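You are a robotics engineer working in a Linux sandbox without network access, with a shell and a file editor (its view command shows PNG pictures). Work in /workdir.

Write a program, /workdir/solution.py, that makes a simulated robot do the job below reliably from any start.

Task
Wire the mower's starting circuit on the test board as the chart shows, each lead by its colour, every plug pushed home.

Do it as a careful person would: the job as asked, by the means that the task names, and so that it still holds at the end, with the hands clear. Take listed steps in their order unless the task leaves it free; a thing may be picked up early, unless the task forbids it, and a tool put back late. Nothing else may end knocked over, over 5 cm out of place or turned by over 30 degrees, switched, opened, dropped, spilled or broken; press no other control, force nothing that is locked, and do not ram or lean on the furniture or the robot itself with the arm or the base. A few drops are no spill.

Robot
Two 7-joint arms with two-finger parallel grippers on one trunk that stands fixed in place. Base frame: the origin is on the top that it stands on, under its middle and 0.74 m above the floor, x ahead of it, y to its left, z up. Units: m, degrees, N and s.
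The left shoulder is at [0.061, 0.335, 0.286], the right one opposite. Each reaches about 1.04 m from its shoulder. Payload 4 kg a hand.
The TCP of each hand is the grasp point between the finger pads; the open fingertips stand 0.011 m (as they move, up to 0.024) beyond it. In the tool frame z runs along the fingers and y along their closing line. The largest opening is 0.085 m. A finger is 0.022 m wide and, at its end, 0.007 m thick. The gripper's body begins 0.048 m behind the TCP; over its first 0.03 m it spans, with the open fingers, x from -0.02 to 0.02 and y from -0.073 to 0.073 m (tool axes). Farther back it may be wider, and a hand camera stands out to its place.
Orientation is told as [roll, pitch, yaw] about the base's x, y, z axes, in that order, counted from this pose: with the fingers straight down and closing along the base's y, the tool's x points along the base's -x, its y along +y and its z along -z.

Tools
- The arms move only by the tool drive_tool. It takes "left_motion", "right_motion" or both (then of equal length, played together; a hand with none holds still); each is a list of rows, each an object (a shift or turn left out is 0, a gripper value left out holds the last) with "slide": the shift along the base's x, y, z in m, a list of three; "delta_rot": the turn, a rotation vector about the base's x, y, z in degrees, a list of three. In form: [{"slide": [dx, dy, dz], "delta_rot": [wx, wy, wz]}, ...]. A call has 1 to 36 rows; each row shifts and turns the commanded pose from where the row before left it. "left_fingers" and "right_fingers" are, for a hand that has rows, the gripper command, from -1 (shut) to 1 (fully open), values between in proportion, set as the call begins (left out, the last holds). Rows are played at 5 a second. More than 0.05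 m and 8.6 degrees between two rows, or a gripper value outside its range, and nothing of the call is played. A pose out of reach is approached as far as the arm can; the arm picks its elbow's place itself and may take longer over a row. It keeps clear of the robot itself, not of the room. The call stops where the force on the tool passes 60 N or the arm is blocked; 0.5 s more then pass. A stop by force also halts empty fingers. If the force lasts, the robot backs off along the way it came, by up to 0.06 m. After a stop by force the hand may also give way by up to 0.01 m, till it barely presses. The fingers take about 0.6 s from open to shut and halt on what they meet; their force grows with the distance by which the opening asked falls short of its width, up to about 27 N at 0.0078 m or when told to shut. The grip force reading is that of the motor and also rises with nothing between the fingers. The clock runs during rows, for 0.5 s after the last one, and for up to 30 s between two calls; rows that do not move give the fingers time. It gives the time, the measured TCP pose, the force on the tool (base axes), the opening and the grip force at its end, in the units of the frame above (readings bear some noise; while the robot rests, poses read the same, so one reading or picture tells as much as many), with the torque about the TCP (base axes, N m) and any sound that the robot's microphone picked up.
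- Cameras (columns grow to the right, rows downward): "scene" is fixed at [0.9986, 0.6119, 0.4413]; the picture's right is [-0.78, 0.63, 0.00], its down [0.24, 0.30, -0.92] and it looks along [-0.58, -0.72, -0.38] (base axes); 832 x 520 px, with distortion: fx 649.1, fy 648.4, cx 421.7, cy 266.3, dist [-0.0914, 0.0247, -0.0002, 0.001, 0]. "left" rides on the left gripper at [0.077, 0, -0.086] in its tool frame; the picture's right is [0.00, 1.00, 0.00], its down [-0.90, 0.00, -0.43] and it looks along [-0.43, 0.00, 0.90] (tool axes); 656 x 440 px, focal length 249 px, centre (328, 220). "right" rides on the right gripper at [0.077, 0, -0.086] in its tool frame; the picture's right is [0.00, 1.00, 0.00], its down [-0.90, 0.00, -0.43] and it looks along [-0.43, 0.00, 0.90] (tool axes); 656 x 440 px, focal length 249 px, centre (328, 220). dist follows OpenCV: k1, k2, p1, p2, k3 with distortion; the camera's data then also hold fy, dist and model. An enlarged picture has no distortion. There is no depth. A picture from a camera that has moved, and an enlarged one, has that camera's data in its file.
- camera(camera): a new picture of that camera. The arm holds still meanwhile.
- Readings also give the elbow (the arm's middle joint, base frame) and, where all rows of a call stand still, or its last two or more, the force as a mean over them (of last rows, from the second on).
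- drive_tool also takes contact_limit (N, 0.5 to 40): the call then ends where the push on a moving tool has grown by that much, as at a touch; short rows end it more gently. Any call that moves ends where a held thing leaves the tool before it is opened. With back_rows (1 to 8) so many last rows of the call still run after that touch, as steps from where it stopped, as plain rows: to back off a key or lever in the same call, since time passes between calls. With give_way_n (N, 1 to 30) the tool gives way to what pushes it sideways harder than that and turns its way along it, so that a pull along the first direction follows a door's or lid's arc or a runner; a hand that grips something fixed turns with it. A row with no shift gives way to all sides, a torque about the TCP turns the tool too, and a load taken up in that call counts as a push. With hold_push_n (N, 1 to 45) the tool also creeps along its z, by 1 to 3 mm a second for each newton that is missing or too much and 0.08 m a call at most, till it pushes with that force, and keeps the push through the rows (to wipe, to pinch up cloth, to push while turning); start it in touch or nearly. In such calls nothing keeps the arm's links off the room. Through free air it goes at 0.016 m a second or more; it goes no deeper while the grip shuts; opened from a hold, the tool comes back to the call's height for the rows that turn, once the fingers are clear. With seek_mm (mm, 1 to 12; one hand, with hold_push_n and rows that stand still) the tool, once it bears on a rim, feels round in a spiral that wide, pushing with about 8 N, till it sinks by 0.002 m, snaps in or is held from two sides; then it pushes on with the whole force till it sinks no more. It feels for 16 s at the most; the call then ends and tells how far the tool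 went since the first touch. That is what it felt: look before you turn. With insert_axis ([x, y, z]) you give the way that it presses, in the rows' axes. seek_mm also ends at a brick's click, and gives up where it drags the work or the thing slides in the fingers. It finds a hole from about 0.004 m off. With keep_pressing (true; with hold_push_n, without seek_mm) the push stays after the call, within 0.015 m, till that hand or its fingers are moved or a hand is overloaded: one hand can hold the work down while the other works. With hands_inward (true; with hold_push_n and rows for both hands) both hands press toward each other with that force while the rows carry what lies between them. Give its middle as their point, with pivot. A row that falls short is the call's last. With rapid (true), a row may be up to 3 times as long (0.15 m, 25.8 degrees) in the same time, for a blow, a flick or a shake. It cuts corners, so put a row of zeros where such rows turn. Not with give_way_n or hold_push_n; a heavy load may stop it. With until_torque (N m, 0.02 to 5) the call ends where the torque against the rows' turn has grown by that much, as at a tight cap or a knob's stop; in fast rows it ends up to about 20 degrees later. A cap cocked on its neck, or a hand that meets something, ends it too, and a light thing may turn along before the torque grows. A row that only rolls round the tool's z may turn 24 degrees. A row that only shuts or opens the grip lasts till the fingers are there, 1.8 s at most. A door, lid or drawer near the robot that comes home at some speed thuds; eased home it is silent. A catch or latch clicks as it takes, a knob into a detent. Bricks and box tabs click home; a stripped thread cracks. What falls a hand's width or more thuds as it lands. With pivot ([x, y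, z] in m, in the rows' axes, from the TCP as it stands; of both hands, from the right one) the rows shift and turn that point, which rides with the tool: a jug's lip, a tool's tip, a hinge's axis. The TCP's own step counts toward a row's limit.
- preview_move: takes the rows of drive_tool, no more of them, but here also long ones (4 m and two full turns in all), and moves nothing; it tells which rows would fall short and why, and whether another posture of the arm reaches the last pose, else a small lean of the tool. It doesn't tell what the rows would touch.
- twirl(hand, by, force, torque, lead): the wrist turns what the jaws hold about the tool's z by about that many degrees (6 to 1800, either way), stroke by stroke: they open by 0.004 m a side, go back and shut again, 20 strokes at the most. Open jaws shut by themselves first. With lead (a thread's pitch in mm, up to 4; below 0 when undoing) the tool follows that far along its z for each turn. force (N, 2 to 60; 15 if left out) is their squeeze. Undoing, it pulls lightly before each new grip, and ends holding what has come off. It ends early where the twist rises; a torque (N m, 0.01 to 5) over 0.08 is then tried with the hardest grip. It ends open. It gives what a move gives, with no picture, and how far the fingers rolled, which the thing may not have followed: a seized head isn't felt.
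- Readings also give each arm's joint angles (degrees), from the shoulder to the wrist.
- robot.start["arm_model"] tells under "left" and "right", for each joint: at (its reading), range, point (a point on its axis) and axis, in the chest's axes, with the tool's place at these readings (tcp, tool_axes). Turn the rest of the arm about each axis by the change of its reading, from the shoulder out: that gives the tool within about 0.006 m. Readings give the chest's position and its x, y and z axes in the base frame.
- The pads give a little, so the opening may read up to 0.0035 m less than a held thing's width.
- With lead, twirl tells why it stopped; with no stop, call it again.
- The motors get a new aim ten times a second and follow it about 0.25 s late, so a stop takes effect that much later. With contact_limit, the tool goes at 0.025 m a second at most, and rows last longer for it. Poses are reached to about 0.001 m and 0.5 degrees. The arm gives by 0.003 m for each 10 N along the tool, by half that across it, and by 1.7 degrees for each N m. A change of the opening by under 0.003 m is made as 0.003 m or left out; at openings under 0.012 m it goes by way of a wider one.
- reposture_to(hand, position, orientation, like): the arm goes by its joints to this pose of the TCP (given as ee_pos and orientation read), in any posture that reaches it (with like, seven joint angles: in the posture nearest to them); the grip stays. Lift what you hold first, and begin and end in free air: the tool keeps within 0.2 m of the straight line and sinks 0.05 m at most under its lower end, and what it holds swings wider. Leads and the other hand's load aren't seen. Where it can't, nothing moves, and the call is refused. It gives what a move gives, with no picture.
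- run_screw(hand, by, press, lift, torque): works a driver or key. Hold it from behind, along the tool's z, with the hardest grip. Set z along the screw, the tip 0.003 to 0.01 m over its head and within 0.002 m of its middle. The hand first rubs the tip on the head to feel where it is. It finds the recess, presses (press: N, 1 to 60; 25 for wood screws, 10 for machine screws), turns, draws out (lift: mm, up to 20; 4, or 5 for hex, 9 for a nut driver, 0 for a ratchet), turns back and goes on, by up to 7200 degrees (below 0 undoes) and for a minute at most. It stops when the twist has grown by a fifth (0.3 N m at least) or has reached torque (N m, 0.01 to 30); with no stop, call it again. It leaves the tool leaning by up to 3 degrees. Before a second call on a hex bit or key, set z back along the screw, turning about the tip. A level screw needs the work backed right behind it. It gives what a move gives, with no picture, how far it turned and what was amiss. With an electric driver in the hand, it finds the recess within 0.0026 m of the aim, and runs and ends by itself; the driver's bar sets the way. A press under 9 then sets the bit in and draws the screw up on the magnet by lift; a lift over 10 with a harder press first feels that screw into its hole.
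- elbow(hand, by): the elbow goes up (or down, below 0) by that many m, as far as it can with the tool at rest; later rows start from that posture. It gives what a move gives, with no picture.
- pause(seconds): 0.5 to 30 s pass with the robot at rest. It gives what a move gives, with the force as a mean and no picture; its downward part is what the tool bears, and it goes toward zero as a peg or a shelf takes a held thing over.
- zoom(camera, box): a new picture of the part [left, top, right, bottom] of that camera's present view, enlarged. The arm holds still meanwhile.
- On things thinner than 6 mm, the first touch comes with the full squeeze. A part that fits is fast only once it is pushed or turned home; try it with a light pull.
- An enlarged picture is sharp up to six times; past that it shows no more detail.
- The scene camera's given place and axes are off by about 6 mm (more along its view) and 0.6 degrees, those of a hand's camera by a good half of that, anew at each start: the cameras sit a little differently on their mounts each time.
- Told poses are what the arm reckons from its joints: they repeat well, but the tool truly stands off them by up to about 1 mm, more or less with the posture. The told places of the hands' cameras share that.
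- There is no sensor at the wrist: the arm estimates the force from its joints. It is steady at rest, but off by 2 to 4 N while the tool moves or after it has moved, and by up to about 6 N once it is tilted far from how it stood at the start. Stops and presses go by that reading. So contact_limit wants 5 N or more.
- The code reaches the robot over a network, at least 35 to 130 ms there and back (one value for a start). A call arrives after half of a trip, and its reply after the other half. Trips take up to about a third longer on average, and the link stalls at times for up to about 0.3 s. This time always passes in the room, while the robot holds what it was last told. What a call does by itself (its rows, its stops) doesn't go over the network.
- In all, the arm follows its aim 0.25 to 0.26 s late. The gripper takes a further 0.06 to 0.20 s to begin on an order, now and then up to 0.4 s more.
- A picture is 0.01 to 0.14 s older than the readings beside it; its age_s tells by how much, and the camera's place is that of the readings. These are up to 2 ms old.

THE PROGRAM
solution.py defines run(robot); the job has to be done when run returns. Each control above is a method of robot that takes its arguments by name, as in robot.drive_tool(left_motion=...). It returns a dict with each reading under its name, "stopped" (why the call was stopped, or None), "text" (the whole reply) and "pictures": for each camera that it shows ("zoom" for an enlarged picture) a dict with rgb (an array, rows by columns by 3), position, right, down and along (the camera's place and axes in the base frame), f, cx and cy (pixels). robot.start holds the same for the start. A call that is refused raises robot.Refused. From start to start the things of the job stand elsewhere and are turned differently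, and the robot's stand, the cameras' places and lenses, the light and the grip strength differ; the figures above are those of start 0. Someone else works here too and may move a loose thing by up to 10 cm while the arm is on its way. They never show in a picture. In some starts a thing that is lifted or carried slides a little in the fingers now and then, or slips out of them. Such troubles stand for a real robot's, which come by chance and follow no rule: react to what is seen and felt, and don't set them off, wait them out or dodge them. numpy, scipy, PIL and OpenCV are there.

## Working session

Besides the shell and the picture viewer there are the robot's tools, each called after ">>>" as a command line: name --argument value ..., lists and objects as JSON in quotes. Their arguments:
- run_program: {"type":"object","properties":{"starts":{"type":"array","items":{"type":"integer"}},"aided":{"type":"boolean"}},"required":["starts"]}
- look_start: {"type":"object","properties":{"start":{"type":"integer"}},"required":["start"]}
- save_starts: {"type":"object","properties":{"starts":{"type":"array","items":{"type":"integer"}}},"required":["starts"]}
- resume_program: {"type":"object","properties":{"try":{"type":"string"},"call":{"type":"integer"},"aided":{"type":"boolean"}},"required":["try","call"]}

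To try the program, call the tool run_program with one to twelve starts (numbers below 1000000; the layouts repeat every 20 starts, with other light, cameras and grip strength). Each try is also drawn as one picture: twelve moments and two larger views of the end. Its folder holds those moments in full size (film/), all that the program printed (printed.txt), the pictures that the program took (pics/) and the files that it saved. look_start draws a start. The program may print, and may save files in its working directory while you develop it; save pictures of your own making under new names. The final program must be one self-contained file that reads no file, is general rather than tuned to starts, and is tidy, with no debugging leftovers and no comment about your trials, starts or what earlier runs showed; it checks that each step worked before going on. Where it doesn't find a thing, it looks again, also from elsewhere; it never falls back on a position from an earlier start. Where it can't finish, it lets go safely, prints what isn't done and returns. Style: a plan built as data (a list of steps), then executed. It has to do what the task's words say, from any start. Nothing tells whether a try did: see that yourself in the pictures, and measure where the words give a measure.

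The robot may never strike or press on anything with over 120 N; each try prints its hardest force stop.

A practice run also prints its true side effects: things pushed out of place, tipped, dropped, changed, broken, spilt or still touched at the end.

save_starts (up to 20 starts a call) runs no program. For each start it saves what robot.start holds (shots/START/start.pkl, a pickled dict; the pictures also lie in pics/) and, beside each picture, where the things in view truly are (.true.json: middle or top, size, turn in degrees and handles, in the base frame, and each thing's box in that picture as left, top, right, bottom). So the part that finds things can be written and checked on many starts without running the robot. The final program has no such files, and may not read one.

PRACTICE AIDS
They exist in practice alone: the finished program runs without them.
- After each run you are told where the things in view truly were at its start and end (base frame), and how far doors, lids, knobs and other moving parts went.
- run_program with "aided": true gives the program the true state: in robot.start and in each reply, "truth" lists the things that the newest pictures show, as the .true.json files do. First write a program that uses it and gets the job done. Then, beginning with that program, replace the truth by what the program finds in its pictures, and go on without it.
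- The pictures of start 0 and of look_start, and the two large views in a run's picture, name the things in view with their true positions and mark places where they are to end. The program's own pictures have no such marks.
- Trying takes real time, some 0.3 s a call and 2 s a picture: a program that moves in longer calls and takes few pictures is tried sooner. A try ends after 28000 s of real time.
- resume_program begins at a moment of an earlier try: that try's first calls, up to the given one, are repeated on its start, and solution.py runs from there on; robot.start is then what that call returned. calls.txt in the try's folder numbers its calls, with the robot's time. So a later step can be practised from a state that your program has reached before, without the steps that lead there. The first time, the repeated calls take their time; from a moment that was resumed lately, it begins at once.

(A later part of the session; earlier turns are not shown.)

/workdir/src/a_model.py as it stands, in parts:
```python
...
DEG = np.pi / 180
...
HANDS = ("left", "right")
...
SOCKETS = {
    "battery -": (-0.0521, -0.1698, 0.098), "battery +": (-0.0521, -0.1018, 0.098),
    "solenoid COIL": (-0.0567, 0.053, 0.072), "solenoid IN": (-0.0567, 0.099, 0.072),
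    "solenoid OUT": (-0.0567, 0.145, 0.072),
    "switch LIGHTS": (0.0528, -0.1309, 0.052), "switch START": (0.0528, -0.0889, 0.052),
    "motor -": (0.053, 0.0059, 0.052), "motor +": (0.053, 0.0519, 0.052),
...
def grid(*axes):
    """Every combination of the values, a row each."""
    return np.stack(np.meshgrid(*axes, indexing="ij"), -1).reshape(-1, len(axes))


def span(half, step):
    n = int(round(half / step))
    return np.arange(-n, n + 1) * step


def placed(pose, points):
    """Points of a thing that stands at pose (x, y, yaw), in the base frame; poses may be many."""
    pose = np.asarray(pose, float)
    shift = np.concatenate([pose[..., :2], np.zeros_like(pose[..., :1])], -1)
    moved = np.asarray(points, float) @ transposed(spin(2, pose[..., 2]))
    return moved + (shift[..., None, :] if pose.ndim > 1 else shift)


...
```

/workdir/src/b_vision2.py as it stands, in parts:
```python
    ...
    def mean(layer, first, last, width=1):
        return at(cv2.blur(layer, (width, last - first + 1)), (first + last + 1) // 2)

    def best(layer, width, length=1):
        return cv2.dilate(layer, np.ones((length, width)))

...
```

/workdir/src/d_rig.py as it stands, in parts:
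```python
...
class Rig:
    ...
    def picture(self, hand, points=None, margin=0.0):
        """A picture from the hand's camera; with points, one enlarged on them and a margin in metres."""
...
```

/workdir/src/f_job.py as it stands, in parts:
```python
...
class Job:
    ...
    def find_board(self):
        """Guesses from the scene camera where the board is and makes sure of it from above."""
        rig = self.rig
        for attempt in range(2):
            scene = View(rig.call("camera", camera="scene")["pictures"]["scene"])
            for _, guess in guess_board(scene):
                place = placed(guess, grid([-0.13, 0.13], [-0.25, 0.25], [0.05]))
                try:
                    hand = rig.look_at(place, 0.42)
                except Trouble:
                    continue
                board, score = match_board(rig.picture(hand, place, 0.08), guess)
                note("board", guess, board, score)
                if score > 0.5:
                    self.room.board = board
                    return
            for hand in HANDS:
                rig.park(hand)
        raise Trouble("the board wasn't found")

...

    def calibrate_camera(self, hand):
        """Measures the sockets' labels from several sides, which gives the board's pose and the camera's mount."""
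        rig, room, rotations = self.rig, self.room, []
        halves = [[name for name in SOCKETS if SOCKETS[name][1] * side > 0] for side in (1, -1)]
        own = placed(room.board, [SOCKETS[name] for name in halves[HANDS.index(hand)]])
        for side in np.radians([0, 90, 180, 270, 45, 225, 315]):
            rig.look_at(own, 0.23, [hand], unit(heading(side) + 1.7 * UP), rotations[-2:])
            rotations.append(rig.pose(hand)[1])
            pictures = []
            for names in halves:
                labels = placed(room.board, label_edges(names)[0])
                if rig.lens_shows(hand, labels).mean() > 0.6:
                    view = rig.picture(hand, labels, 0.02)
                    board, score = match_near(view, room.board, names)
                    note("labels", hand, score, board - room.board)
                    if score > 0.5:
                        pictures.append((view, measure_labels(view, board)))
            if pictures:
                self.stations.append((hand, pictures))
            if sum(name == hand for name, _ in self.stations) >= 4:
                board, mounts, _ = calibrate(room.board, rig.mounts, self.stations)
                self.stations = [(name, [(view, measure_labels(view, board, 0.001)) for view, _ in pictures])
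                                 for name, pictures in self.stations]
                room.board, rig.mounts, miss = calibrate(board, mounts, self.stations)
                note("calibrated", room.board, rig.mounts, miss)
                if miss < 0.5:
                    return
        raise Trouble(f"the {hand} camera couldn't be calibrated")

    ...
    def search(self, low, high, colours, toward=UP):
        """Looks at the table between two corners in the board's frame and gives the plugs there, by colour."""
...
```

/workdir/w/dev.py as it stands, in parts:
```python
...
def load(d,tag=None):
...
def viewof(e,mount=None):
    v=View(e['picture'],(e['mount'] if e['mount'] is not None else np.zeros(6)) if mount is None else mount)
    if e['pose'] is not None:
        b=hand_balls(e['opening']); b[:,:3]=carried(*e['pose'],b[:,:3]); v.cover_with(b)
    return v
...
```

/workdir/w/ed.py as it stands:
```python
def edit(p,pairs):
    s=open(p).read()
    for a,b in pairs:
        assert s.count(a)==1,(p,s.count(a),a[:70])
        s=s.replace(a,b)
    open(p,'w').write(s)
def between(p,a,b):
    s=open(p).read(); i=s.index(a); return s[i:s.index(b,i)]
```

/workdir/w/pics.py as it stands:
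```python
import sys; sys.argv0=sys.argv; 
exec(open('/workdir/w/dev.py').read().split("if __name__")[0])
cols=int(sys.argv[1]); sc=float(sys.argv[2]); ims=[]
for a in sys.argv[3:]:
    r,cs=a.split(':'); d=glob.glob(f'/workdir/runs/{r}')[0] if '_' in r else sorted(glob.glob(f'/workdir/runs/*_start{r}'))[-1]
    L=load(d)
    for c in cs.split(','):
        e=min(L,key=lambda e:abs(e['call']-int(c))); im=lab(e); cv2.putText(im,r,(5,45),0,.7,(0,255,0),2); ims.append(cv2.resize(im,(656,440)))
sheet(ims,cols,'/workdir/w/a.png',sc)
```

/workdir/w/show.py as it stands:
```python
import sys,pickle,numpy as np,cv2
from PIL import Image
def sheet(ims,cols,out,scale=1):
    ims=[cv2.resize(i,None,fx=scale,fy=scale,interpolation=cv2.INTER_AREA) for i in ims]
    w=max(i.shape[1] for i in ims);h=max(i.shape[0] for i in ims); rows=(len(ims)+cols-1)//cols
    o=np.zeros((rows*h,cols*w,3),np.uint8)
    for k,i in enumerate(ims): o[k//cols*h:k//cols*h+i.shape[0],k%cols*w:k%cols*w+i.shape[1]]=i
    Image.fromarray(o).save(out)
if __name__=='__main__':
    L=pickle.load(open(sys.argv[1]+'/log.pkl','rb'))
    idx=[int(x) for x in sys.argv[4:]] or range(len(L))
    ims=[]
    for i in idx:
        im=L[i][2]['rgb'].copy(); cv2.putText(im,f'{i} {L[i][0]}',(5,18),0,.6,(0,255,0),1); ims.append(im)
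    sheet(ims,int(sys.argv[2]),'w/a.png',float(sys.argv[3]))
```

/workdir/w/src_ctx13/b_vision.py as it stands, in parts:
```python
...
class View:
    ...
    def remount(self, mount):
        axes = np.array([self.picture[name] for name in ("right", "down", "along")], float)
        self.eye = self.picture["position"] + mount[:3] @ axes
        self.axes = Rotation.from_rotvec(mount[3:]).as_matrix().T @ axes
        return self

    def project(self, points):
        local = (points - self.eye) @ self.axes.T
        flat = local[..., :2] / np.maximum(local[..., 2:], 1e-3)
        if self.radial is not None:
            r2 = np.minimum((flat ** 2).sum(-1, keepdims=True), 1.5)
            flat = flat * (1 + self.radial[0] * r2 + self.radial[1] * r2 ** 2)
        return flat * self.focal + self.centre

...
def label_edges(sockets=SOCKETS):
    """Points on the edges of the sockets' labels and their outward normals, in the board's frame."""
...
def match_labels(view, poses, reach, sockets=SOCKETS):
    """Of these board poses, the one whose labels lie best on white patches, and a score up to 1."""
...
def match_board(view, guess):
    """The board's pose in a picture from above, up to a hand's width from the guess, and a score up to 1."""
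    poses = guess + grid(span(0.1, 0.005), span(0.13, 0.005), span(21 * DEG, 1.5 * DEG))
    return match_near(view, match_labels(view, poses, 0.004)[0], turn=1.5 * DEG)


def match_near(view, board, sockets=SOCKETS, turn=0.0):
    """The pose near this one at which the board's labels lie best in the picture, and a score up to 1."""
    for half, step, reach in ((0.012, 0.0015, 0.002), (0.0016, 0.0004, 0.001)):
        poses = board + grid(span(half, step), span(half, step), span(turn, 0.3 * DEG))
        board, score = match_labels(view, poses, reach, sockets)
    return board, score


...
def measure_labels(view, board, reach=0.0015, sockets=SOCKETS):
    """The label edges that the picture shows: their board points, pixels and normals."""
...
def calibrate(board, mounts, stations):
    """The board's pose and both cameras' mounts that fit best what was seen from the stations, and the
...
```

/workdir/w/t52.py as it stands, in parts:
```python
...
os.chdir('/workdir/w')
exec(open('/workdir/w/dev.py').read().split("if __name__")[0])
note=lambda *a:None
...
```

```bash
cd /workdir && cat > w/errs.py <<'EOF'
import sys,re,glob,numpy as np
for d in sorted(glob.glob('runs/'+sys.argv[1]+'*')):
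    hand=None; E={}
    cal=[]
    for l in open(d+'/notes.txt'):
        m=re.search(r'\] move (\w+)',l)
        if m: hand=m.group(1)
        if 'calibrated' in l: cal.append(l.split()[-1])
        m=re.search(r'(lying|held) [\d.]+ err\(along,y,w\) \[([^\]]*)\]',l)
        if m:
            e=np.array(m.group(2).split(),float)
            if np.abs(e).max()<15: E.setdefault((hand,m.group(1)),[]).append(e)
    print(d[5:],cal,' '.join(f"{k[0][0]}{k[1][0]}{np.round(np.median(v,0),1).tolist()}" for k,v in sorted(E.items())))
EOF
python3 w/errs.py 04; python3 w/errs.py 039; python3 w/errs.py 038; sed -n '/^class View/,/^def /p' src/b_vision.py; grep -n "^def " src/b_vision.py src/b_vision2.py
```

```text
040_start600 ['0.1195', '0.1166'] lh[1.0, 0.0, 0.0] ll[0.2, 0.0, -1.5] rh[1.1, 0.2, -0.7] rl[0.6, -0.2, -0.8]
040_start606 ['0.1442', '0.1569'] lh[0.2, -0.8, 0.2] ll[0.0, -0.2, 0.0] rh[-0.1, 0.4, -0.2] rl[-1.0, 0.3, 0.1]
040_start705 ['0.1098', '0.1148'] lh[0.5, 0.2, -0.3] ll[-0.3, 0.0, 0.1] rh[-0.1, -0.1, -0.1] rl[0.6, -0.5, 0.1]
040_start707 ['0.1322', '0.1378'] lh[0.6, 0.1, -0.4] ll[0.4, 0.4, -0.9] rh[0.0, -0.1, -0.2] rl[0.2, 0.1, -0.8]
040_start709 ['0.1762', '0.1565'] lh[0.6, -0.6, 0.0] ll[0.8, -0.5, -0.8] rh[0.2, 0.0, -0.1] rl[0.4, 0.1, -0.3]
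040_start711 ['0.1872', '0.1551'] lh[-0.2, -0.2, -0.2] ll[0.0, -0.4, -0.7] rh[-0.2, 0.3, 0.2] rl[-0.3, 0.2, -0.2]
040_start714 ['0.1276', '0.1304'] lh[-0.1, 0.0, -0.8] ll[0.1, 0.0, -0.7] rh[0.0, 0.2, -0.1] rl[-0.1, 0.1, -0.4]
040_start715 ['0.1212', '0.1269'] lh[0.4, -0.1, -0.0] ll[0.5, -0.2, -0.4] rh[0.1, 0.0, -0.3] rl[0.4, 0.1, -0.2]
040_start716 ['0.1403', '0.1263'] lh[2.4, 0.5, -2.2] ll[0.0, 0.4, -0.9] rh[-0.5, -0.2, -0.4] rl[-0.2, 0.0, -0.4]
040_start717 ['0.1131', '0.1214'] lh[1.7, 0.0, -1.9] ll[1.0, -0.4, -1.5] rh[-0.2, 0.4, 0.1] rl[0.7, 1.0, -0.8]
040_start718 ['0.1504', '0.1402'] lh[6.7, -0.3, 6.4] ll[0.1, 0.0, -0.6] rh[0.1, 0.1, -0.5] rl[0.3, 0.0, -0.5]
040_start719 ['0.1367', '0.1128'] lh[1.0, -0.1, -0.4] ll[1.0, -0.2, -1.4] rh[0.6, 0.1, -0.5] rl[0.6, 0.3, -1.1]
041_start802 ['0.1683', '0.1557'] lh[-0.1, 0.0, -0.5] ll[-0.1, 0.2, -0.3] rh[0.4, -0.5, -0.2] rl[-0.0, -0.6, -0.6]
041_start804 ['0.111', '0.1274'] lh[-1.3, -0.6, 0.4] ll[0.1, 0.0, 0.1] rh[0.5, 0.1, -0.4] rl[1.3, -0.0, -1.0]
041_start805 ['0.1914', '0.1658'] lh[0.8, -0.4, -0.5] ll[0.9, -0.4, -0.8] rh[0.7, 0.0, -0.2] rl[0.8, -0.1, -0.8]
041_start806 ['0.1178', '0.1211'] lh[-0.1, -0.2, -0.6] ll[0.6, 0.2, -0.7] rh[-0.3, 0.8, -0.3] rl[0.3, 1.0, -1.1]
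041_start807 ['0.1104', '0.1383'] lh[1.0, -0.3, -1.2] ll[1.3, 0.0, -1.6] rh[0.6, -0.1, -0.6] rl[0.5, 0.1, -0.4]
041_start808 ['0.4132', '0.192'] lh[0.6, 0.2, -7.1] ll[0.5, 0.3, -4.4] rh[0.0, 0.1, -0.2] rl[0.1, 0.0, -0.5]
041_start809 ['0.2058', '0.1612'] lh[0.5, -0.3, -0.3] ll[0.4, 0.0, -0.7] rh[0.6, 0.3, -0.4] rl[0.1, 0.2, -0.6]
041_start810 ['0.2452', '0.1709'] lh[0.4, -0.2, -0.1] ll[0.6, -0.0, -0.2] rh[-0.4, 0.3, 0.2] rl[1.0, 0.5, 0.3]
041_start811 ['0.1263', '0.1489'] lh[-0.6, -1.2, -0.2] ll[-1.3, 0.8, 0.6] rh[0.2, -0.0, -0.1] rl[0.3, -0.1, -0.7]
041_start812 ['0.1274', '0.1272'] lh[-0.1, -0.2, 0.0] ll[0.1, 0.3, -0.6] rh[-0.2, 0.3, 0.0] rl[0.8, 0.0, 0.1]
041_start815 ['0.157', '0.1758'] lh[0.8, 0.2, -0.3] ll[0.3, 0.3, -0.2] rh[2.6, 0.5, -4.0] rl[1.3, 0.2, -3.6]
041_start816 ['0.2661', '0.2547'] lh[-0.6, 0.4, -0.4] ll[1.0, 0.1, -0.5] rh[0.0, 0.3, -0.1] rl[0.4, 0.0, 0.0]
039_start435 [] rh[-0.7, -0.9, 0.4] rl[-0.3, -1.2, 0.1]
class View:
    """A picture with its camera. mount is the camera's error: a shift and a turn in its own axes."""

    def __init__(self, picture, mount=np.zeros(6)):
        self.picture, self.cover = picture, None
        self.rgb = np.asarray(picture["rgb"], np.float32)
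        self.size = np.array(self.rgb.shape[1::-1])
        self.focal = np.array([picture["f"], picture.get("fy", picture["f"])])
        self.centre = np.array([picture["cx"], picture["cy"]])
        self.radial = picture["dist"][:2] if "dist" in picture else None
        self.remount(mount)

    def remount(self, mount):
        axes = np.array([self.picture[name] for name in ("right", "down", "along")], float)
        self.eye = self.picture["position"] + mount[:3] @ axes
        self.axes = Rotation.from_rotvec(mount[3:]).as_matrix().T @ axes
        return self

    def project(self, points):
        local = (points - self.eye) @ self.axes.T
        flat = local[..., :2] / np.maximum(local[..., 2:], 1e-3)
        if self.radial is not None:
            r2 = np.minimum((flat ** 2).sum(-1, keepdims=True), 1.5)
            flat = flat * (1 + self.radial[0] * r2 + self.radial[1] * r2 ** 2)
        return flat * self.focal + self.centre

    def scale(self, point):
        """Pixels to the metre at this point."""
        return self.focal[0] / ((point - self.eye) @ self.axes[2])

    def inside(self, pixels, border=2):
        return ((pixels > border) & (pixels < self.size - border)).all(-1)

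    def sample(self, image, pixels):
        """The image's values at these pixels, interpolated."""
        flat = pixels.reshape(-1, 2).astype(np.float32) - 0.5
        count = len(flat)
        flat = np.resize(flat, (count // 4096 + 1, 4096, 2))
        values = cv2.remap(image, flat, None, cv2.INTER_LINEAR, borderMode=cv2.BORDER_REPLICATE)
        return values.reshape((-1,) + image.shape[2:])[:count].reshape(pixels.shape[:-1] + image.shape[2:])

    def shows(self, points):
        """Which points lie in the picture and not behind the robot's own parts."""
        pixels = self.project(points)
        if self.cover is None:
            return self.inside(pixels)
        return self.inside(pixels) & (self.sample(self.cover, pixels) > (points - self.eye) @ self.axes[2])

    def cover_with(self, balls):
        """Notes how far the camera sees at each pixel, with these balls (x, y, z, radius) in its way."""
        self.cover = np.full(self.rgb.shape[:2], 9, np.float32)
        depths = (balls[:, :3] - self.eye) @ self.axes[2]
        for i in np.argsort(-depths):
            if depths[i] > balls[i, 3] + 0.01:
                size = int(self.focal[0] * balls[i, 3] / depths[i] * 1.15) + 2
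                cv2.circle(self.cover, tuple(int(c) for c in self.project(balls[i, :3])), size, float(depths[i]), -1)


def blurred(image, sigma):
src/b_vision.py:63:def blurred(image, sigma):
src/b_vision.py:67:def correlation(samples, pattern):
src/b_vision.py:72:def best_apart(poses, scores, count, apart=0.06):
src/b_vision.py:87:def board_surface(step):
src/b_vision.py:102:def guess_board(view, count=4):
src/b_vision.py:131:def label_edges(sockets=SOCKETS):
src/b_vision.py:141:def match_labels(view, poses, reach, sockets=SOCKETS):
src/b_vision.py:159:def match_board(view, guess):
src/b_vision.py:165:def match_near(view, board, sockets=SOCKETS, turn=0.0):
src/b_vision.py:173:def trace_edges(view, image, points, normals, reach, least):
src/b_vision.py:192:def measure_labels(view, board, reach=0.0015, sockets=SOCKETS):
src/b_vision.py:202:def calibrate(board, mounts, stations):
src/b_vision.py:221:def find_socket(view, hole):
src/b_vision.py:243:def chart_pattern(step):
src/b_vision.py:262:def find_chart(view, near, reach, turn, step):
src/b_vision.py:289:def read_chart(view, chart):
src/b_vision2.py:6:def likeness(rgb, colour):
src/b_vision2.py:13:def cord_gauge(view, colour, place, slack):
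src/b_vision2.py:28:def trace_cord(views, colour, plug, board):
src/b_vision2.py:51:def raster(board, low, high, step):
src/b_vision2.py:61:def plug_evidence(image):
src/b_vision2.py:104:def spot_plugs(view, colour, points, allowed, count):
src/b_vision2.py:122:def plug_outline(slant):
src/b_vision2.py:184:def fit_plug(views, colour, expected, frame, spread):
src/b_vision2.py:225:def fit_held(view, colour, expected, side):
src/b_vision2.py:269:def spot_near(view, colour, board, place, reach, count):
src/b_vision2.py:276:def plug_ends(plug):Traceback (most recent call last):
  File "/workdir/w/errs.py", line 5, in <module>
    for l in open(d+'/notes.txt'):
             ~~~~^^^^^^^^^^^^^^^^
FileNotFoundError: [Errno 2] No such file or directory: 'runs/038_start600/notes.txt'
```

```bash
cd /workdir && sed -n '/^def label_edges/,/^def find_chart/p' src/b_vision.py | head -150; awk -F'[][ ]' '$2<=56' runs/041_start808/notes.txt | cut -c1-200
```

```text
def label_edges(sockets=SOCKETS):
    """Points on the edges of the sockets' labels and their outward normals, in the board's frame."""
    outline = [(side, along, side, 0) for side in (-1, 1) for along in np.linspace(-0.85, 0.85, 8)]
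    outline += [(along, side, 0, side) for side in (-1, 1) for along in np.linspace(-0.7, 0.7, 6)]
    outline = np.array(outline)
    flat = np.zeros((len(outline), 1))
    points = [np.add(SOCKETS[name], LABEL_OFFSET) + np.c_[outline[:, :2] * LABEL_HALF, flat] for name in sockets]
    return np.concatenate(points), np.tile(np.c_[outline[:, 2:], flat], (len(points), 1))


def match_labels(view, poses, reach, sockets=SOCKETS):
    """Of these board poses, the one whose labels lie best on white patches, and a score up to 1."""
    points, normals = label_edges(sockets)
    seen = view.shows(placed(poses.mean(0), points))
    if seen.sum() < 12:
        return poses.mean(0), 0.0
    points, normals = points[seen], normals[seen]
    scale = view.focal[0] / np.linalg.norm(placed(poses.mean(0), points.mean(0)) - view.eye)
    white = np.log(blurred(view.rgb[..., 2], max(0.6, 0.3 * reach * scale)) + 15)
    scores = []
    for some in np.array_split(poses, len(poses) // 2000 + 1):
        inner, outer = (view.sample(white, view.project(placed(some, points + side * reach * normals)))
                        for side in (-1, 1))
        scores.append(np.clip((inner - outer) / 0.3, -1, 1).mean(-1))
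    scores = np.concatenate(scores)
    return poses[scores.argmax()], scores.max()


def match_board(view, guess):
    """The board's pose in a picture from above, up to a hand's width from the guess, and a score up to 1."""
    poses = guess + grid(span(0.1, 0.005), span(0.13, 0.005), span(21 * DEG, 1.5 * DEG))
    return match_near(view, match_labels(view, poses, 0.004)[0], turn=1.5 * DEG)


def match_near(view, board, sockets=SOCKETS, turn=0.0):
    """The pose near this one at which the board's labels lie best in the picture, and a score up to 1."""
    for half, step, reach in ((0.012, 0.0015, 0.002), (0.0016, 0.0004, 0.001)):
        poses = board + grid(span(half, step), span(half, step), span(turn, 0.3 * DEG))
        board, score = match_labels(view, poses, reach, sockets)
    return board, score


def trace_edges(view, image, points, normals, reach, least):
    """Seeks, across each edge, where the image falls most steeply going outward.
    Gives which edges were found, their pixels and their normals in the picture."""
    pixels = view.project(points)
    along = unit(view.project(points + 1e-3 * np.cross(UP, normals)) - pixels)
    across = along[:, ::-1] * [1, -1]
    scale = ((view.project(points + 1e-3 * normals) - pixels) * across).sum(-1) / 1e-3
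    across *= np.sign(scale)[:, None]
    offsets = np.maximum(np.abs(scale) * reach, 1.5)[:, None] * np.linspace(-1, 1, 61)
    line = pixels[:, None] + offsets[..., None] * across[:, None]
    fall = view.sample(image, line - 0.7 * across[:, None]) - view.sample(image, line + 0.7 * across[:, None])
    peak, rows = fall.argmax(1), np.arange(len(points))
    weight = np.maximum(fall - 0.6 * fall[rows, peak][:, None], 0)
    weight *= np.abs(offsets - offsets[rows, peak][:, None]) < 2
    offset = (weight * offsets).sum(1) / (weight.sum(1) + 1e-9)
    found = (peak > 0) & (peak < 60) & (fall[rows, peak] > least) & view.shows(points)
    return found, pixels + offset[:, None] * across, across


def measure_labels(view, board, reach=0.0015, sockets=SOCKETS):
    """The label edges that the picture shows: their board points, pixels and normals."""
    points, normals = label_edges(sockets)
    world = placed(board, points)
    found, pixels, across = trace_edges(view, blurred(view.rgb[..., 2], 0.7), world,
                                        normals @ spin(2, board[2]).T, reach, 6)
    found &= ~hidden_by_board(board, view.eye, world)
    return points[found], pixels[found], across[found]


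def calibrate(board, mounts, stations):
    """The board's pose and both cameras' mounts that fit best what was seen from the stations, and the
    typical miss in pixels. A station is a hand and its pictures from one place, each with its label edges."""
    def residuals(x):
        slack = x[15:].reshape(-1, 6)  # the arm stands a little off its told pose at each station
        misses = [x[3:15] / np.tile([0.004] * 3 + [0.008] * 3, 2), (slack / ([0.0004] * 3 + [0.001] * 3)).ravel()]
        for (hand, pictures), error in zip(stations, slack):
            mount = x[3:15].reshape(2, 6)[HANDS.index(hand)] + error
            for view, (points, pixels, across) in pictures:
                miss = ((view.remount(mount).project(placed(x[:3], points)) - pixels) * across).sum(-1)
                misses.append(miss / (1 + (miss / 0.7) ** 2) ** 0.25)
        return np.concatenate(misses)

    x = np.r_[board, mounts["left"], mounts["right"], np.zeros(6 * len(stations))]
    fit = least_squares(residuals, x, x_scale=1e-3, max_nfev=30)
    residuals(fit.x)
    return fit.x[:3], dict(zip(HANDS, fit.x[3:15].reshape(2, 6))), np.median(np.abs(fit.fun))


def find_socket(view, hole):
    """Where the picture shows a socket, with its ring and its bushing, near this hole; and a score up to 1."""
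    image, outward = blurred(np.log(view.rgb + 20), 0.8), heading(np.arange(48) * 7.5 * DEG)
    rim = view.project(hole + BUSHING_RADIUS * outward)
    across = unit(np.roll(rim, 1, 0) - np.roll(rim, -1, 0))[:, ::-1] * [1, -1]
    across *= np.sign((across * (rim - rim.mean(0))).sum()) * view.scale(hole)
    sight, seen = unit(hole - view.eye), hole
    for reach, step in ((0.0036, 0.0003), (0.0003, 0.0001)):
        centres = seen + grid(span(reach, step), span(reach, step)) @ np.linalg.svd(sight[None])[2][1:]
        pixels = view.project(centres[:, None] + RING_RADIUS * outward)
        inner, ring, outer = (view.sample(image, pixels + side * 0.001 * across) for side in (-1, 0, 1))
        steps = np.linalg.norm([ring - inner, ring - outer, inner - outer], axis=-1)
        ridge = np.maximum(np.minimum(steps[0], steps[1]) - 0.5 * steps[2], 0)
        pixels = view.project(centres[:, None] + BUSHING_RADIUS * outward)
        inner, outer = (view.sample(image[..., 2], pixels + side * 0.0003 * across) for side in (-1, 1))
        scores = (np.tanh(ridge / 0.6) + np.tanh((inner - outer) / 0.3)).mean(1) / 2
        seen = centres[scores.argmax()]
    return seen, scores.max()


# ---- the chart -------------------------------------------------------------------------------

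def chart_pattern(step):
    """The chart's print without its wires, dark on light, as an image whose rows go up the panel."""
    fine = 0.001
    image = np.ones((round(CHART_HEIGHT / fine), round(2 * CHART_HALF_WIDTH / fine)), np.float32)

    def at(across, up):
        return round((across + CHART_HALF_WIDTH) / fine), round(up / fine)

    for frame in CHART_FRAMES:
        cv2.rectangle(image, at(*frame[:2]), at(*frame[2:]), 0.85, -1)
        cv2.rectangle(image, at(*frame[:2]), at(*frame[2:]), 0.2, 1)
    for text in CHART_TEXTS:
        cv2.rectangle(image, at(*text[:2]), at(*text[2:]), 0.5, -1)
    for terminal in CHART_TERMINALS.values():
        cv2.circle(image, at(*terminal), 7, 1.0, -1)
        cv2.circle(image, at(*terminal), 7, 0.2, 2)
    return cv2.resize(image, None, fx=fine / step, fy=fine / step, interpolation=cv2.INTER_AREA)


def find_chart(view, near, reach, turn, step):
[0 t0] == raise the hands
[2 t3] took 2 s real
[2 t3] == find the board
[8 t14] board [ 0.224  -0.518   0.0279] [ 0.2152 -0.496   0.0017] 0.9601
[8 t14] took 14 s real
[8 t14] == read the chart
[11 t28] chart [ 0.0152 -0.4963  0.0017] [ 0.0314 -0.6102  0.1417] 0.4867
[12 t28] [ 0.0368 -0.6054  0.1417] 9
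[12 t28] took 15 s real
[12 t28] == calibrate the left camera
[20 t47] labels left 0.7246 [ 0.0007 -0.0012  0.    ]
[25 t61] labels left 0.5795 [-0.0029 -0.006   0.    ]
[26 t61] labels left 0.4953 [-0.0044  0.      0.    ]
[30 t69] labels left 0.5376 [ 0.0001 -0.0056  0.    ]
[34 t76] labels left 0.6917 [ 0.0011 -0.0018  0.    ]
[34 t76] calibrated [ 0.2133 -0.4991  0.0003] {'left': array([ 0.0021, -0.0011, -0.0001, -0.006 ,  0.0009,  0.0029]), 'right': array([ 0.,  0.,  0., -0., -0.,  0.])} 0.4132
[34 t76] took 43 s real
[34 t76] == calibrate the right camera
[40 t92] labels right 0.9788 [-0.0011 -0.0026  0.    ]
[44 t98] labels right 0.9713 [ 0.0022 -0.0007  0.    ]
[49 t110] labels right 0.9763 [-0.0008  0.0012  0.    ]
[50 t110] labels right 0.9884 [0.0008 0.0019 0.    ]
[54 t117] labels right 0.9359 [-0.0022  0.0015  0.    ]
[54 t117] calibrated [ 0.2134 -0.4991  0.0016] {'left': array([ 0.0022, -0.0016, -0.0003, -0.0082,  0.0009,  0.0019]), 'right': array([ 0.0005, -0.0006, -0.0033,  0.0018, -0.0092,  0.0008])} 0.192
[54 t117] took 46 s real
[54 t117] == survey the table
```

```bash
cd /workdir && cat w/dev.py | head -60; for r in 041_start815 040_start716 040_start717 041_start816 041_start810; do echo $r; grep -E "labels|calibrated" runs/$r/notes.txt | cut -c1-210; done; python3 w/pics.py 3 0.75 808:20,25,26,30,34,40
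```

```text
import sys,glob,pickle,time,os; sys.path.insert(0,'/workdir/w')
exec(''.join(open(f).read() for f in sorted(glob.glob('/workdir/src/*.py'))))
def note(*a): print(*[_fmt(x) for x in a])
from show import sheet
def load(d,tag=None):
    out=[]
    with open(d+'/log.pkl','rb') as f:
        while True:
            try: e=pickle.load(f)
            except EOFError: break
            if tag and tag not in e['tag']: continue
            e['picture']['rgb']=cv2.imdecode(e['picture']['rgb'],1); out.append(e)
    return out
def viewof(e,mount=None):
    v=View(e['picture'],(e['mount'] if e['mount'] is not None else np.zeros(6)) if mount is None else mount)
    if e['pose'] is not None:
        b=hand_balls(e['opening']); b[:,:3]=carried(*e['pose'],b[:,:3]); v.cover_with(b)
    return v
def lab(e,im=None):
    im=e['picture']['rgb'].copy() if im is None else im
    cv2.putText(im,f"{e['call']} {e['hand'][0]} {e['tag'][:34]}",(5,20),0,.7,(0,255,0),2); return im
def draw(im,v,m,u,col=(0,255,0),r=20):
    for p in PlugImage(v,'red',Plug(0,m,u)).edges(m[None],u[None])[0][0]: cv2.circle(im,(int((p[0]-.5)*16),int((p[1]-.5)*16)),r,col,-1,cv2.LINE_AA,4)
if __name__=='__main__':
    # dev.py run cols scale [tag | call numbers]
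    L=load(sys.argv[1]); a=sys.argv[4:]
    if a and a[0].isdigit(): L=[e for e in L if str(e['call']) in a]
    elif a: L=[e for e in L if any(x in e['tag'] for x in a)]
    sheet([lab(e) for e in L],int(sys.argv[2]),'/workdir/w/a.png',float(sys.argv[3]))
041_start815
[29 t66] labels left 1 [-0.0109 -0.003   0.    ]
[34 t76] labels left 0.5725 [-0.0014  0.0034  0.    ]
[35 t76] labels left 0.5619 [-0.0033  0.0086  0.    ]
[39 t83] labels left 0.5133 [-0.0089  0.003   0.    ]
[44 t92] labels left 0.93 [-0.0109 -0.0026  0.    ]
[44 t92] calibrated [ 0.2127 -0.3987  0.0005] {'left': array([-0.0056,  0.0005, -0.0045, -0.0005,  0.003 ,  0.0011]), 'right': array([ 0.,  0.,  0.,  0., -0., -0.])} 0.157
[50 t107] labels right 0.5842 [ 0.0007 -0.0049  0.    ]
[54 t112] labels right 0.5344 [ 0.0033 -0.003   0.    ]
[59 t122] labels right 0.6412 [0.0019 0.0061 0.    ]
[63 t129] labels right 0.4401 [-0.0093 -0.0075  0.    ]
[64 t129] labels right 0.6307 [-0.0087 -0.0015  0.    ]
[64 t129] calibrated [ 0.2128 -0.3989  0.0025] {'left': array([-0.0057,  0.0002, -0.0045, -0.0011,  0.0039, -0.0007]), 'right': array([ 0.    , -0.0039, -0.0085, -0.002 , -0.0042,  0.0002])} 0.1758
040_start716
[28 t60] labels left 0.996 [ 0.0015 -0.0022  0.    ]
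[33 t71] labels left 0.8923 [0.0049 0.0034 0.    ]
[34 t71] labels left 0.7375 [0.003  0.0079 0.    ]
[38 t78] labels left 0.7517 [0.0007 0.0012 0.    ]
[43 t86] labels left 1 [ 0.0019 -0.0023  0.    ]
[43 t86] calibrated [ 0.2131 -0.399   0.0055] {'left': array([-0.0012,  0.0001, -0.0004, -0.002 , -0.0064, -0.0101]), 'right': array([ 0.,  0.,  0., -0., -0.,  0.])} 0.1403
[49 t101] labels right 0.6331 [0.0046 0.0008 0.    ]
[53 t106] labels right 0.5966 [0.0001 0.0026 0.    ]
[58 t118] labels right 0.699 [-0.0049 -0.0015  0.    ]
[62 t126] labels right 0.4898 [ 0.0011 -0.0014  0.    ]
[63 t126] labels right 0.634 [ 0.0008 -0.0045  0.    ]
[63 t126] calibrated [ 0.2125 -0.3993  0.001 ] {'left': array([-0.001 ,  0.0002, -0.0003, -0.0007, -0.0079, -0.0059]), 'right': array([-0.0017,  0.0008,  0.0079,  0.0017, -0.0023,  0.0025])} 0.1263
040_start717
[31 t65] labels left 0.7899 [-0.0019  0.003   0.    ]
[36 t76] labels left 0.6557 [-0.0026  0.0026  0.    ]
[37 t76] labels left 0.5227 [-0.0019  0.0105  0.    ]
[41 t84] labels left 0.606 [-0.0019  0.0029  0.    ]
[46 t94] labels left 0.7818 [-0.0019  0.0022  0.    ]
[46 t94] calibrated [ 0.2119 -0.4485  0.0002] {'left': array([ 0.0002,  0.0002, -0.0055, -0.0062, -0.0017,  0.0037]), 'right': array([0., 0., 0., 0., 0., 0.])} 0.1131
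[52 t110] labels right 0.9933 [-0.003   0.0026  0.    ]
[56 t116] labels right 0.9456 [-0.0011 -0.0056  0.    ]
[61 t128] labels right 1 [ 0.0053 -0.0015  0.    ]
[65 t134] labels right 0.3463 [0.0037 0.0027 0.    ]
[66 t134] labels right 1 [0.0023 0.0042 0.    ]
[66 t134] calibrated [ 0.2123 -0.4489  0.0023] {'left': array([ 0.    , -0.    , -0.0055, -0.0064, -0.0006,  0.0021]), 'right': array([ 0.0033,  0.0001, -0.0049, -0.0016,  0.0077, -0.0081])} 0.1214
041_start816
[40 t90] labels left 0.832 [ 0.006  -0.0008  0.    ]
[45 t101] labels left 0.7827 [0.0026 0.0026 0.    ]
[46 t101] labels left 0.8168 [ 0.0015 -0.0004  0.    ]
[50 t108] labels left 0.6852 [ 0.003  -0.0007  0.    ]
[55 t117] labels left 0.7317 [ 0.006  -0.0004  0.    ]
[55 t117] calibrated [ 0.2125 -0.3986  0.0011] {'left': array([ 0.0007,  0.0001,  0.0055, -0.0031, -0.0002, -0.0093]), 'right': array([-0.,  0.,  0., -0., -0.,  0.])} 0.2661
[61 t133] labels right 0.9286 [ 0.     -0.0045  0.    ]
[65 t138] labels right 0.9722 [ 0.0041 -0.0007  0.    ]
[71 t149] labels right 0.8345 [0.0022 0.0037 0.    ]
[75 t155] labels right 0.6259 [-0.0026  0.0022  0.    ]
[76 t155] labels right 0.9976 [-0.0022  0.0004  0.    ]
[76 t155] calibrated [ 0.2127 -0.3989  0.0029] {'left': array([ 0.0005, -0.0001,  0.0055, -0.0034,  0.0006, -0.0109]), 'right': array([-0.0014, -0.003 ,  0.0015,  0.0033,  0.0021, -0.0034])} 0.2547
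041_start810
[20 t44] labels left 0.987 [-0.0007  0.0004  0.    ]
[25 t58] labels left 0.9378 [0.0007 0.0027 0.    ]
[26 t58] labels left 0.9735 [0.     0.0034 0.    ]
[30 t67] labels left 1 [-0.0008  0.0023  0.    ]
[34 t75] labels left 0.9988 [-0.0008  0.0022  0.    ]
[34 t75] calibrated [ 0.213  -0.499  -0.0016] {'left': array([-0.0017,  0.001 , -0.0004,  0.005 ,  0.0029,  0.0001]), 'right': array([ 0.,  0., -0., -0.,  0.,  0.])} 0.2452
[40 t90] labels right 0.9992 [-0.0026  0.0026  0.    ]
[44 t96] labels right 0.9564 [-0.0026 -0.0019  0.    ]
[49 t108] labels right 0.9926 [ 0.0023 -0.0018  0.    ]
[50 t108] labels right 0.9953 [ 0.0027 -0.0007  0.    ]
[54 t115] labels right 1 [0.0015 0.0022 0.    ]
[54 t115] calibrated [ 0.213  -0.4988 -0.0015] {'left': array([-0.0017,  0.001 , -0.0004,  0.0049,  0.0029,  0.0001]), 'right': array([ 0.0022,  0.0009, -0.0013,  0.0056,  0.0021,  0.002 ])} 0.1709
```

View /workdir/w/a.png

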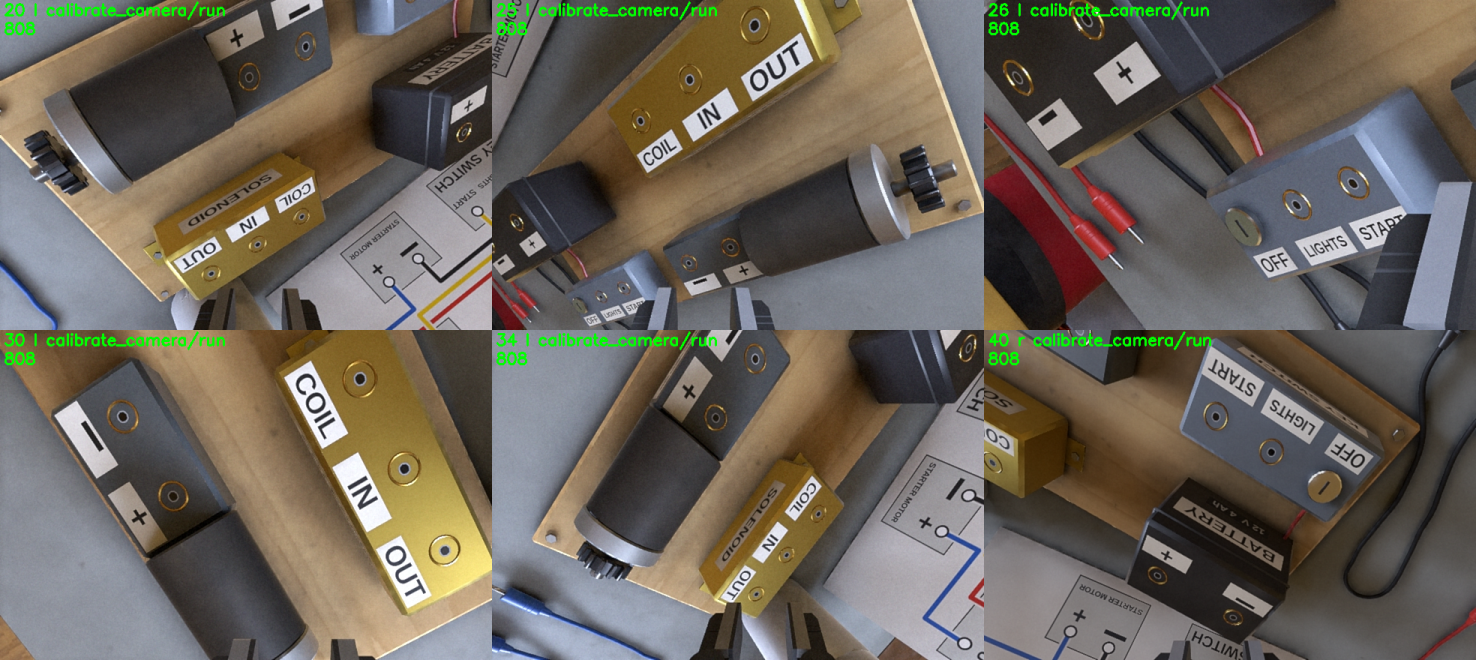

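```bash
cd /workdir && cat > w/t54.py <<'EOF'
exec(open('/workdir/w/dev.py').read().split("if __name__")[0])
halves = [[name for name in SOCKETS if SOCKETS[name][1] * side > 0] for side in (1, -1)]
def redo(d):
    L=load(d,'calibrate_camera')
    if not L: return
    stations=[]; board=L[0]['board']; mounts={h:np.zeros(6) for h in HANDS}; out=[]
    for hand in HANDS:
        last=None; al=[]
        for e in [e for e in L if e['hand']==hand]:
            v=viewof(e,np.zeros(6))
            # which half: by centring
            names=min(halves,key=lambda n:np.linalg.norm(v.project(placed(board,label_edges(n)[0])).mean(0)-v.size/2))
            res=[(match_near(v.remount(a*np.eye(6)[2]),board,names),a) for a in span(0.018,0.006)]
            (b,s),a=max(res,key=lambda r:r[0][1]); al.append((round(a*1000),round(float(s),2)))
            v.remount(a*np.eye(6)[2])
            if s<0.5: continue
            pic=(v,measure_labels(v,b))
            if last is not None and np.allclose(last,e['pose'][0],atol=1e-3): stations[-1][1].append(pic)
            else: stations.append((hand,[pic]))
            last=e['pose'][0]
        for it in range(3):
            board,mounts,miss=calibrate(board,mounts,stations)
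            out.append(f"{hand[0]}{np.round(1000*mounts[hand][:3],1).tolist()} {miss:.2f}")
            stations=[(n,[(v,measure_labels(v,board,0.001)) for v,_ in p]) for n,p in stations]
        out.append(str(al))
    old=[l for l in open(d+'/notes.txt') if 'calibrated' in l][-1]
    import re
    o=[np.round(1000*np.array(x.split(','),float)[:3],1).tolist() for x in re.findall(r'array\(\[([^\]]*)\]',old)]
    print(d[-12:],'old',o,'board',np.round(board,4),'\n   ',' | '.join(out[:4]),'\n   ',' | '.join(out[4:]),flush=True)
for d in sys.argv[1:]: redo(d)
EOF
time python3 w/t54.py runs/041_start808 runs/041_start815 runs/040_start716 runs/040_start717 runs/041_start816 runs/041_start805 runs/041_start807
```

```text
041_start808 old [[2.2, -1.6, -0.3], [0.5, -0.6, -3.3]] board [ 0.2129 -0.4993  0.005 ] 
    l[1.7, 3.1, -8.5] 0.13 | l[1.6, 3.1, -8.5] 0.13 | l[1.6, 3.1, -8.5] 0.13 | [(-12, 0.99), (-6, 0.95), (-6, 0.92), (-6, 1.0), (-12, 1.0)] 
    r[0.2, -0.8, -3.4] 0.14 | r[0.2, -0.8, -3.4] 0.14 | r[0.2, -0.8, -3.4] 0.14 | [(0, 0.99), (-6, 0.96), (0, 0.97), (0, 0.99), (-6, 1.0)]
041_start815 old [[-5.7, 0.2, -4.5], [0.0, -3.9, -8.5]] board [ 0.2129 -0.399   0.0026] 
    l[-5.6, 0.4, -4.5] 0.16 | l[-5.6, 0.5, -4.5] 0.16 | l[-5.6, 0.4, -4.5] 0.16 | [(0, 1.0), (-6, 0.95), (-6, 1.0), (-6, 0.97), (-6, 0.97)] 
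    r[-1.0, -1.9, -11.7] 0.18 | r[-1.1, -1.8, -11.7] 0.18 | r[-1.1, -1.9, -11.8] 0.18 | [(-12, 1.0), (-12, 1.0), (-12, 1.0), (-12, 0.67), (-12, 1.0)]
040_start716 old [[-1.0, 0.2, -0.3], [-1.7, 0.8, 7.9]] board [ 0.2125 -0.3994  0.0011] 
    l[-1.2, 0.1, -0.4] 0.15 | l[-1.2, 0.1, -0.4] 0.14 | l[-1.2, 0.1, -0.4] 0.14 | [(0, 1.0), (-6, 0.92), (-6, 0.96), (-6, 0.83), (0, 1.0)] 
    r[-1.7, 0.8, 7.9] 0.13 | r[-1.8, 0.9, 7.9] 0.13 | r[-1.8, 0.9, 7.9] 0.13 | [(6, 1.0), (6, 0.96), (6, 1.0), (-6, 0.5), (6, 1.0)]
040_start717 old [[0.0, -0.0, -5.5], [3.3, 0.1, -4.9]] board [ 0.2123 -0.4489  0.0023] 
    l[0.3, 0.3, -5.4] 0.12 | l[0.2, 0.2, -5.5] 0.11 | l[0.2, 0.2, -5.5] 0.11 | [(-6, 0.96), (-6, 0.94), (-6, 0.93), (-6, 0.96), (-6, 0.95)] 
    r[3.4, -0.4, -5.0] 0.14 | r[3.3, 0.0, -5.0] 0.13 | r[3.2, 0.0, -5.0] 0.13 | [(0, 0.98), (0, 0.95), (0, 1.0), (-12, 0.52), (0, 1.0)]
041_start816 old [[0.5, -0.1, 5.5], [-1.4, -3.0, 1.5]] board [ 0.2128 -0.3989  0.0035] 
    l[0.6, 0.2, 5.5] 0.27 | l[0.7, 0.1, 5.5] 0.26 | l[0.7, 0.1, 5.5] 0.26 | [(6, 1.0), (6, 0.94), (6, 0.86), (6, 0.95), (6, 0.91)] 
    r[-1.6, -2.3, 1.7] 0.25 | r[-1.6, -2.3, 1.7] 0.25 | r[-1.6, -2.3, 1.7] 0.25 | [(6, 1.0), (6, 0.95), (6, 1.0), (6, 0.66), (6, 1.0)]
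041_start805 old [[0.2, -0.0, 2.1], [4.4, -3.8, -7.9]] board [ 0.2131 -0.4993 -0.    ] 
    l[0.1, -0.5, 2.0] 0.18 | l[0.1, -0.2, 2.0] 0.19 | l[0.1, -0.2, 2.0] 0.19 | [(6, 0.99), (0, 0.94), (0, 0.94), (0, 0.98), (6, 1.0)] 
    r[4.4, -3.8, -7.9] 0.17 | r[4.4, -3.8, -7.9] 0.17 | r[4.4, -3.8, -7.9] 0.17 | [(0, 0.99), (-6, 0.91), (-6, 0.92), (-6, 0.97), (0, 0.99)]
041_start807 old [[-3.9, 0.2, 2.7], [-2.9, -1.1, -1.7]] board [ 0.2129 -0.4993  0.0003] 
    l[-4.0, -0.0, 2.7] 0.11 | l[-4.0, 0.2, 2.7] 0.11 | l[-4.0, 0.2, 2.7] 0.11 | [(6, 0.99), (0, 0.94), (6, 0.96), (0, 0.96), (6, 1.0)] 
    r[-2.9, -1.2, -1.7] 0.14 | r[-2.9, -1.1, -1.7] 0.14 | r[-2.9, -1.1, -1.7] 0.14 | [(0, 1.0), (0, 0.97), (0, 0.99), (0, 0.96), (0, 1.0)]
real	0m12.248s
user	0m20.747s
sys	0m0.519s
```

```bash
cd /workdir && cp -r src w/src_ctx14 && python3 - <<'EOF'
exec(open('w/ed.py').read())
edit('src/b_vision.py',[('''    """The pose near this one at which the board's labels lie best in the picture, and a score up to 1."""
    for half, step, reach in ((0.012, 0.0015, 0.002), (0.0016, 0.0004, 0.001)):
        poses = board + grid(span(half, step), span(half, step), span(turn, 0.3 * DEG))
        board, score = match_labels(view, poses, reach, sockets)
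    return board, score
''','''    """The pose near this one at which the board's labels lie best in the picture, and a score up to 1.
    A camera's place is least sure along its view, so it is moved along that to where they fit best."""
    fits = []
    for mount in view.mount + np.outer(span(0.02, 0.005), np.eye(6)[2]):
        pose = board
        for half, step, reach in ((0.0165, 0.0015, 0.002), (0.0016, 0.0004, 0.001)):
            poses = pose + grid(span(half, step), span(half, step), span(turn, 0.5 * DEG))
            pose, score = match_labels(view.remount(mount), poses, reach, sockets)
        fits.append((score, pose, mount))
    score, pose, mount = max(fits, key=lambda fit: fit[0])
    view.remount(mount)
    return pose, score
'''),('''        self.eye = self.picture["position"] + mount[:3] @ axes
''','''        self.mount, self.eye = mount, self.picture["position"] + mount[:3] @ axes
''')])
edit('src/f_job.py',[('''                    if score > 0.5:
                        pictures.append''','''                    if score > 0.7:
                        pictures.append'''),
('''            if sum(name == hand for name, _ in self.stations) >= 4:
''','''            count = sum(name == hand for name, _ in self.stations)
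            if count >= 4:
'''),('if miss < 0.5:','if miss < 0.08 * count:')])
EOF
cat > w/t55.py <<'EOF'
exec(open('/workdir/w/dev.py').read().split("if __name__")[0])
import re
for d in sorted(glob.glob('runs/04[01]_*')):
    if not os.path.exists(d+'/log.pkl'): continue
    L=[e for e in load(d,'find_board') if e['hand']!='scene']
    ls=[l for l in open(d+'/notes.txt') if '] board' in l]
    for e,l in zip(L,ls):
        g=np.array(re.findall(r'\[([^\]]*)\]',l)[1].split(),float)
        v=viewof(e,np.zeros(6)); t=time.time(); b,s=match_board(v,g)
        print(d[-6:],l.split()[-1],np.round(b,4),round(s,2),v.mount[2],round(time.time()-t,1),flush=True)
EOF
python3 w/t55.py
```

```text
art600 0.8277 [ 0.4173 -0.1039  0.0088] 0.98 0.005 2.5
art606 0.799 [ 0.2088 -0.5005  0.0053] 0.98 0.005 2.5
art705 0.5661 [ 0.2115 -0.5019  0.0053] 0.98 0.01 2.4
art707 0.9345 [ 0.2131 -0.5006  0.0174] 0.92 0.0 2.4
art709 0.8336 [ 0.2108 -0.4971 -0.0052] 0.99 -0.005 2.5
art711 0.7458 [ 0.417  -0.096   0.0052] 0.97 0.005 2.5
art714 0.7529 [ 0.2124 -0.4979  0.0017] 0.95 0.005 2.7
art715 0.9985 [ 0.2083 -0.3976  0.    ] 1.0 0.0 2.6
art716 0.5991 [ 0.2119 -0.3961  0.0052] 0.98 0.01 2.3
art717 0.9358 [ 0.2118 -0.4531 -0.007 ] 1.0 -0.005 2.4
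art718 0.8864 [ 0.2143 -0.3975  0.0088] 0.88 0.0 2.3
art719 0.9916 [ 0.2119 -0.4458  0.0053] 0.99 0.0 2.3
art802 0.9801 [ 0.2172 -0.4985 -0.0035] 0.97 0.0 2.4
art804 0.9806 [ 0.4134 -0.1009  0.0052] 0.98 -0.005 2.4
art805 0.8163 [ 0.2107 -0.4936 -0.0052] 0.95 -0.005 2.4
art806 0.982 [ 0.2184 -0.5004  0.    ] 0.98 0.005 2.3
art807 0.991 [ 0.2191 -0.4969  0.    ] 0.99 0.0 2.3
art808 0.9601 [ 0.2133 -0.496   0.0017] 0.97 -0.005 2.2
art809 0.9223 [ 0.2127 -0.5022 -0.0087] 0.92 0.0 2.3
art810 0.9902 [ 0.2128 -0.5011  0.0035] 0.99 0.0 2.4
art811 0.9397 [ 0.4102 -0.0971 -0.0035] 0.99 0.005 2.3
art812 0.9958 [ 0.4128 -0.0001  0.    ] 0.99 0.0 2.3
art815 0.5977 [ 0.2154 -0.3976  0.0035] 1.0 -0.01 2.3
art816 0.954 [ 0.2074 -0.3997 -0.0035] 0.96 0.005 2.2
```

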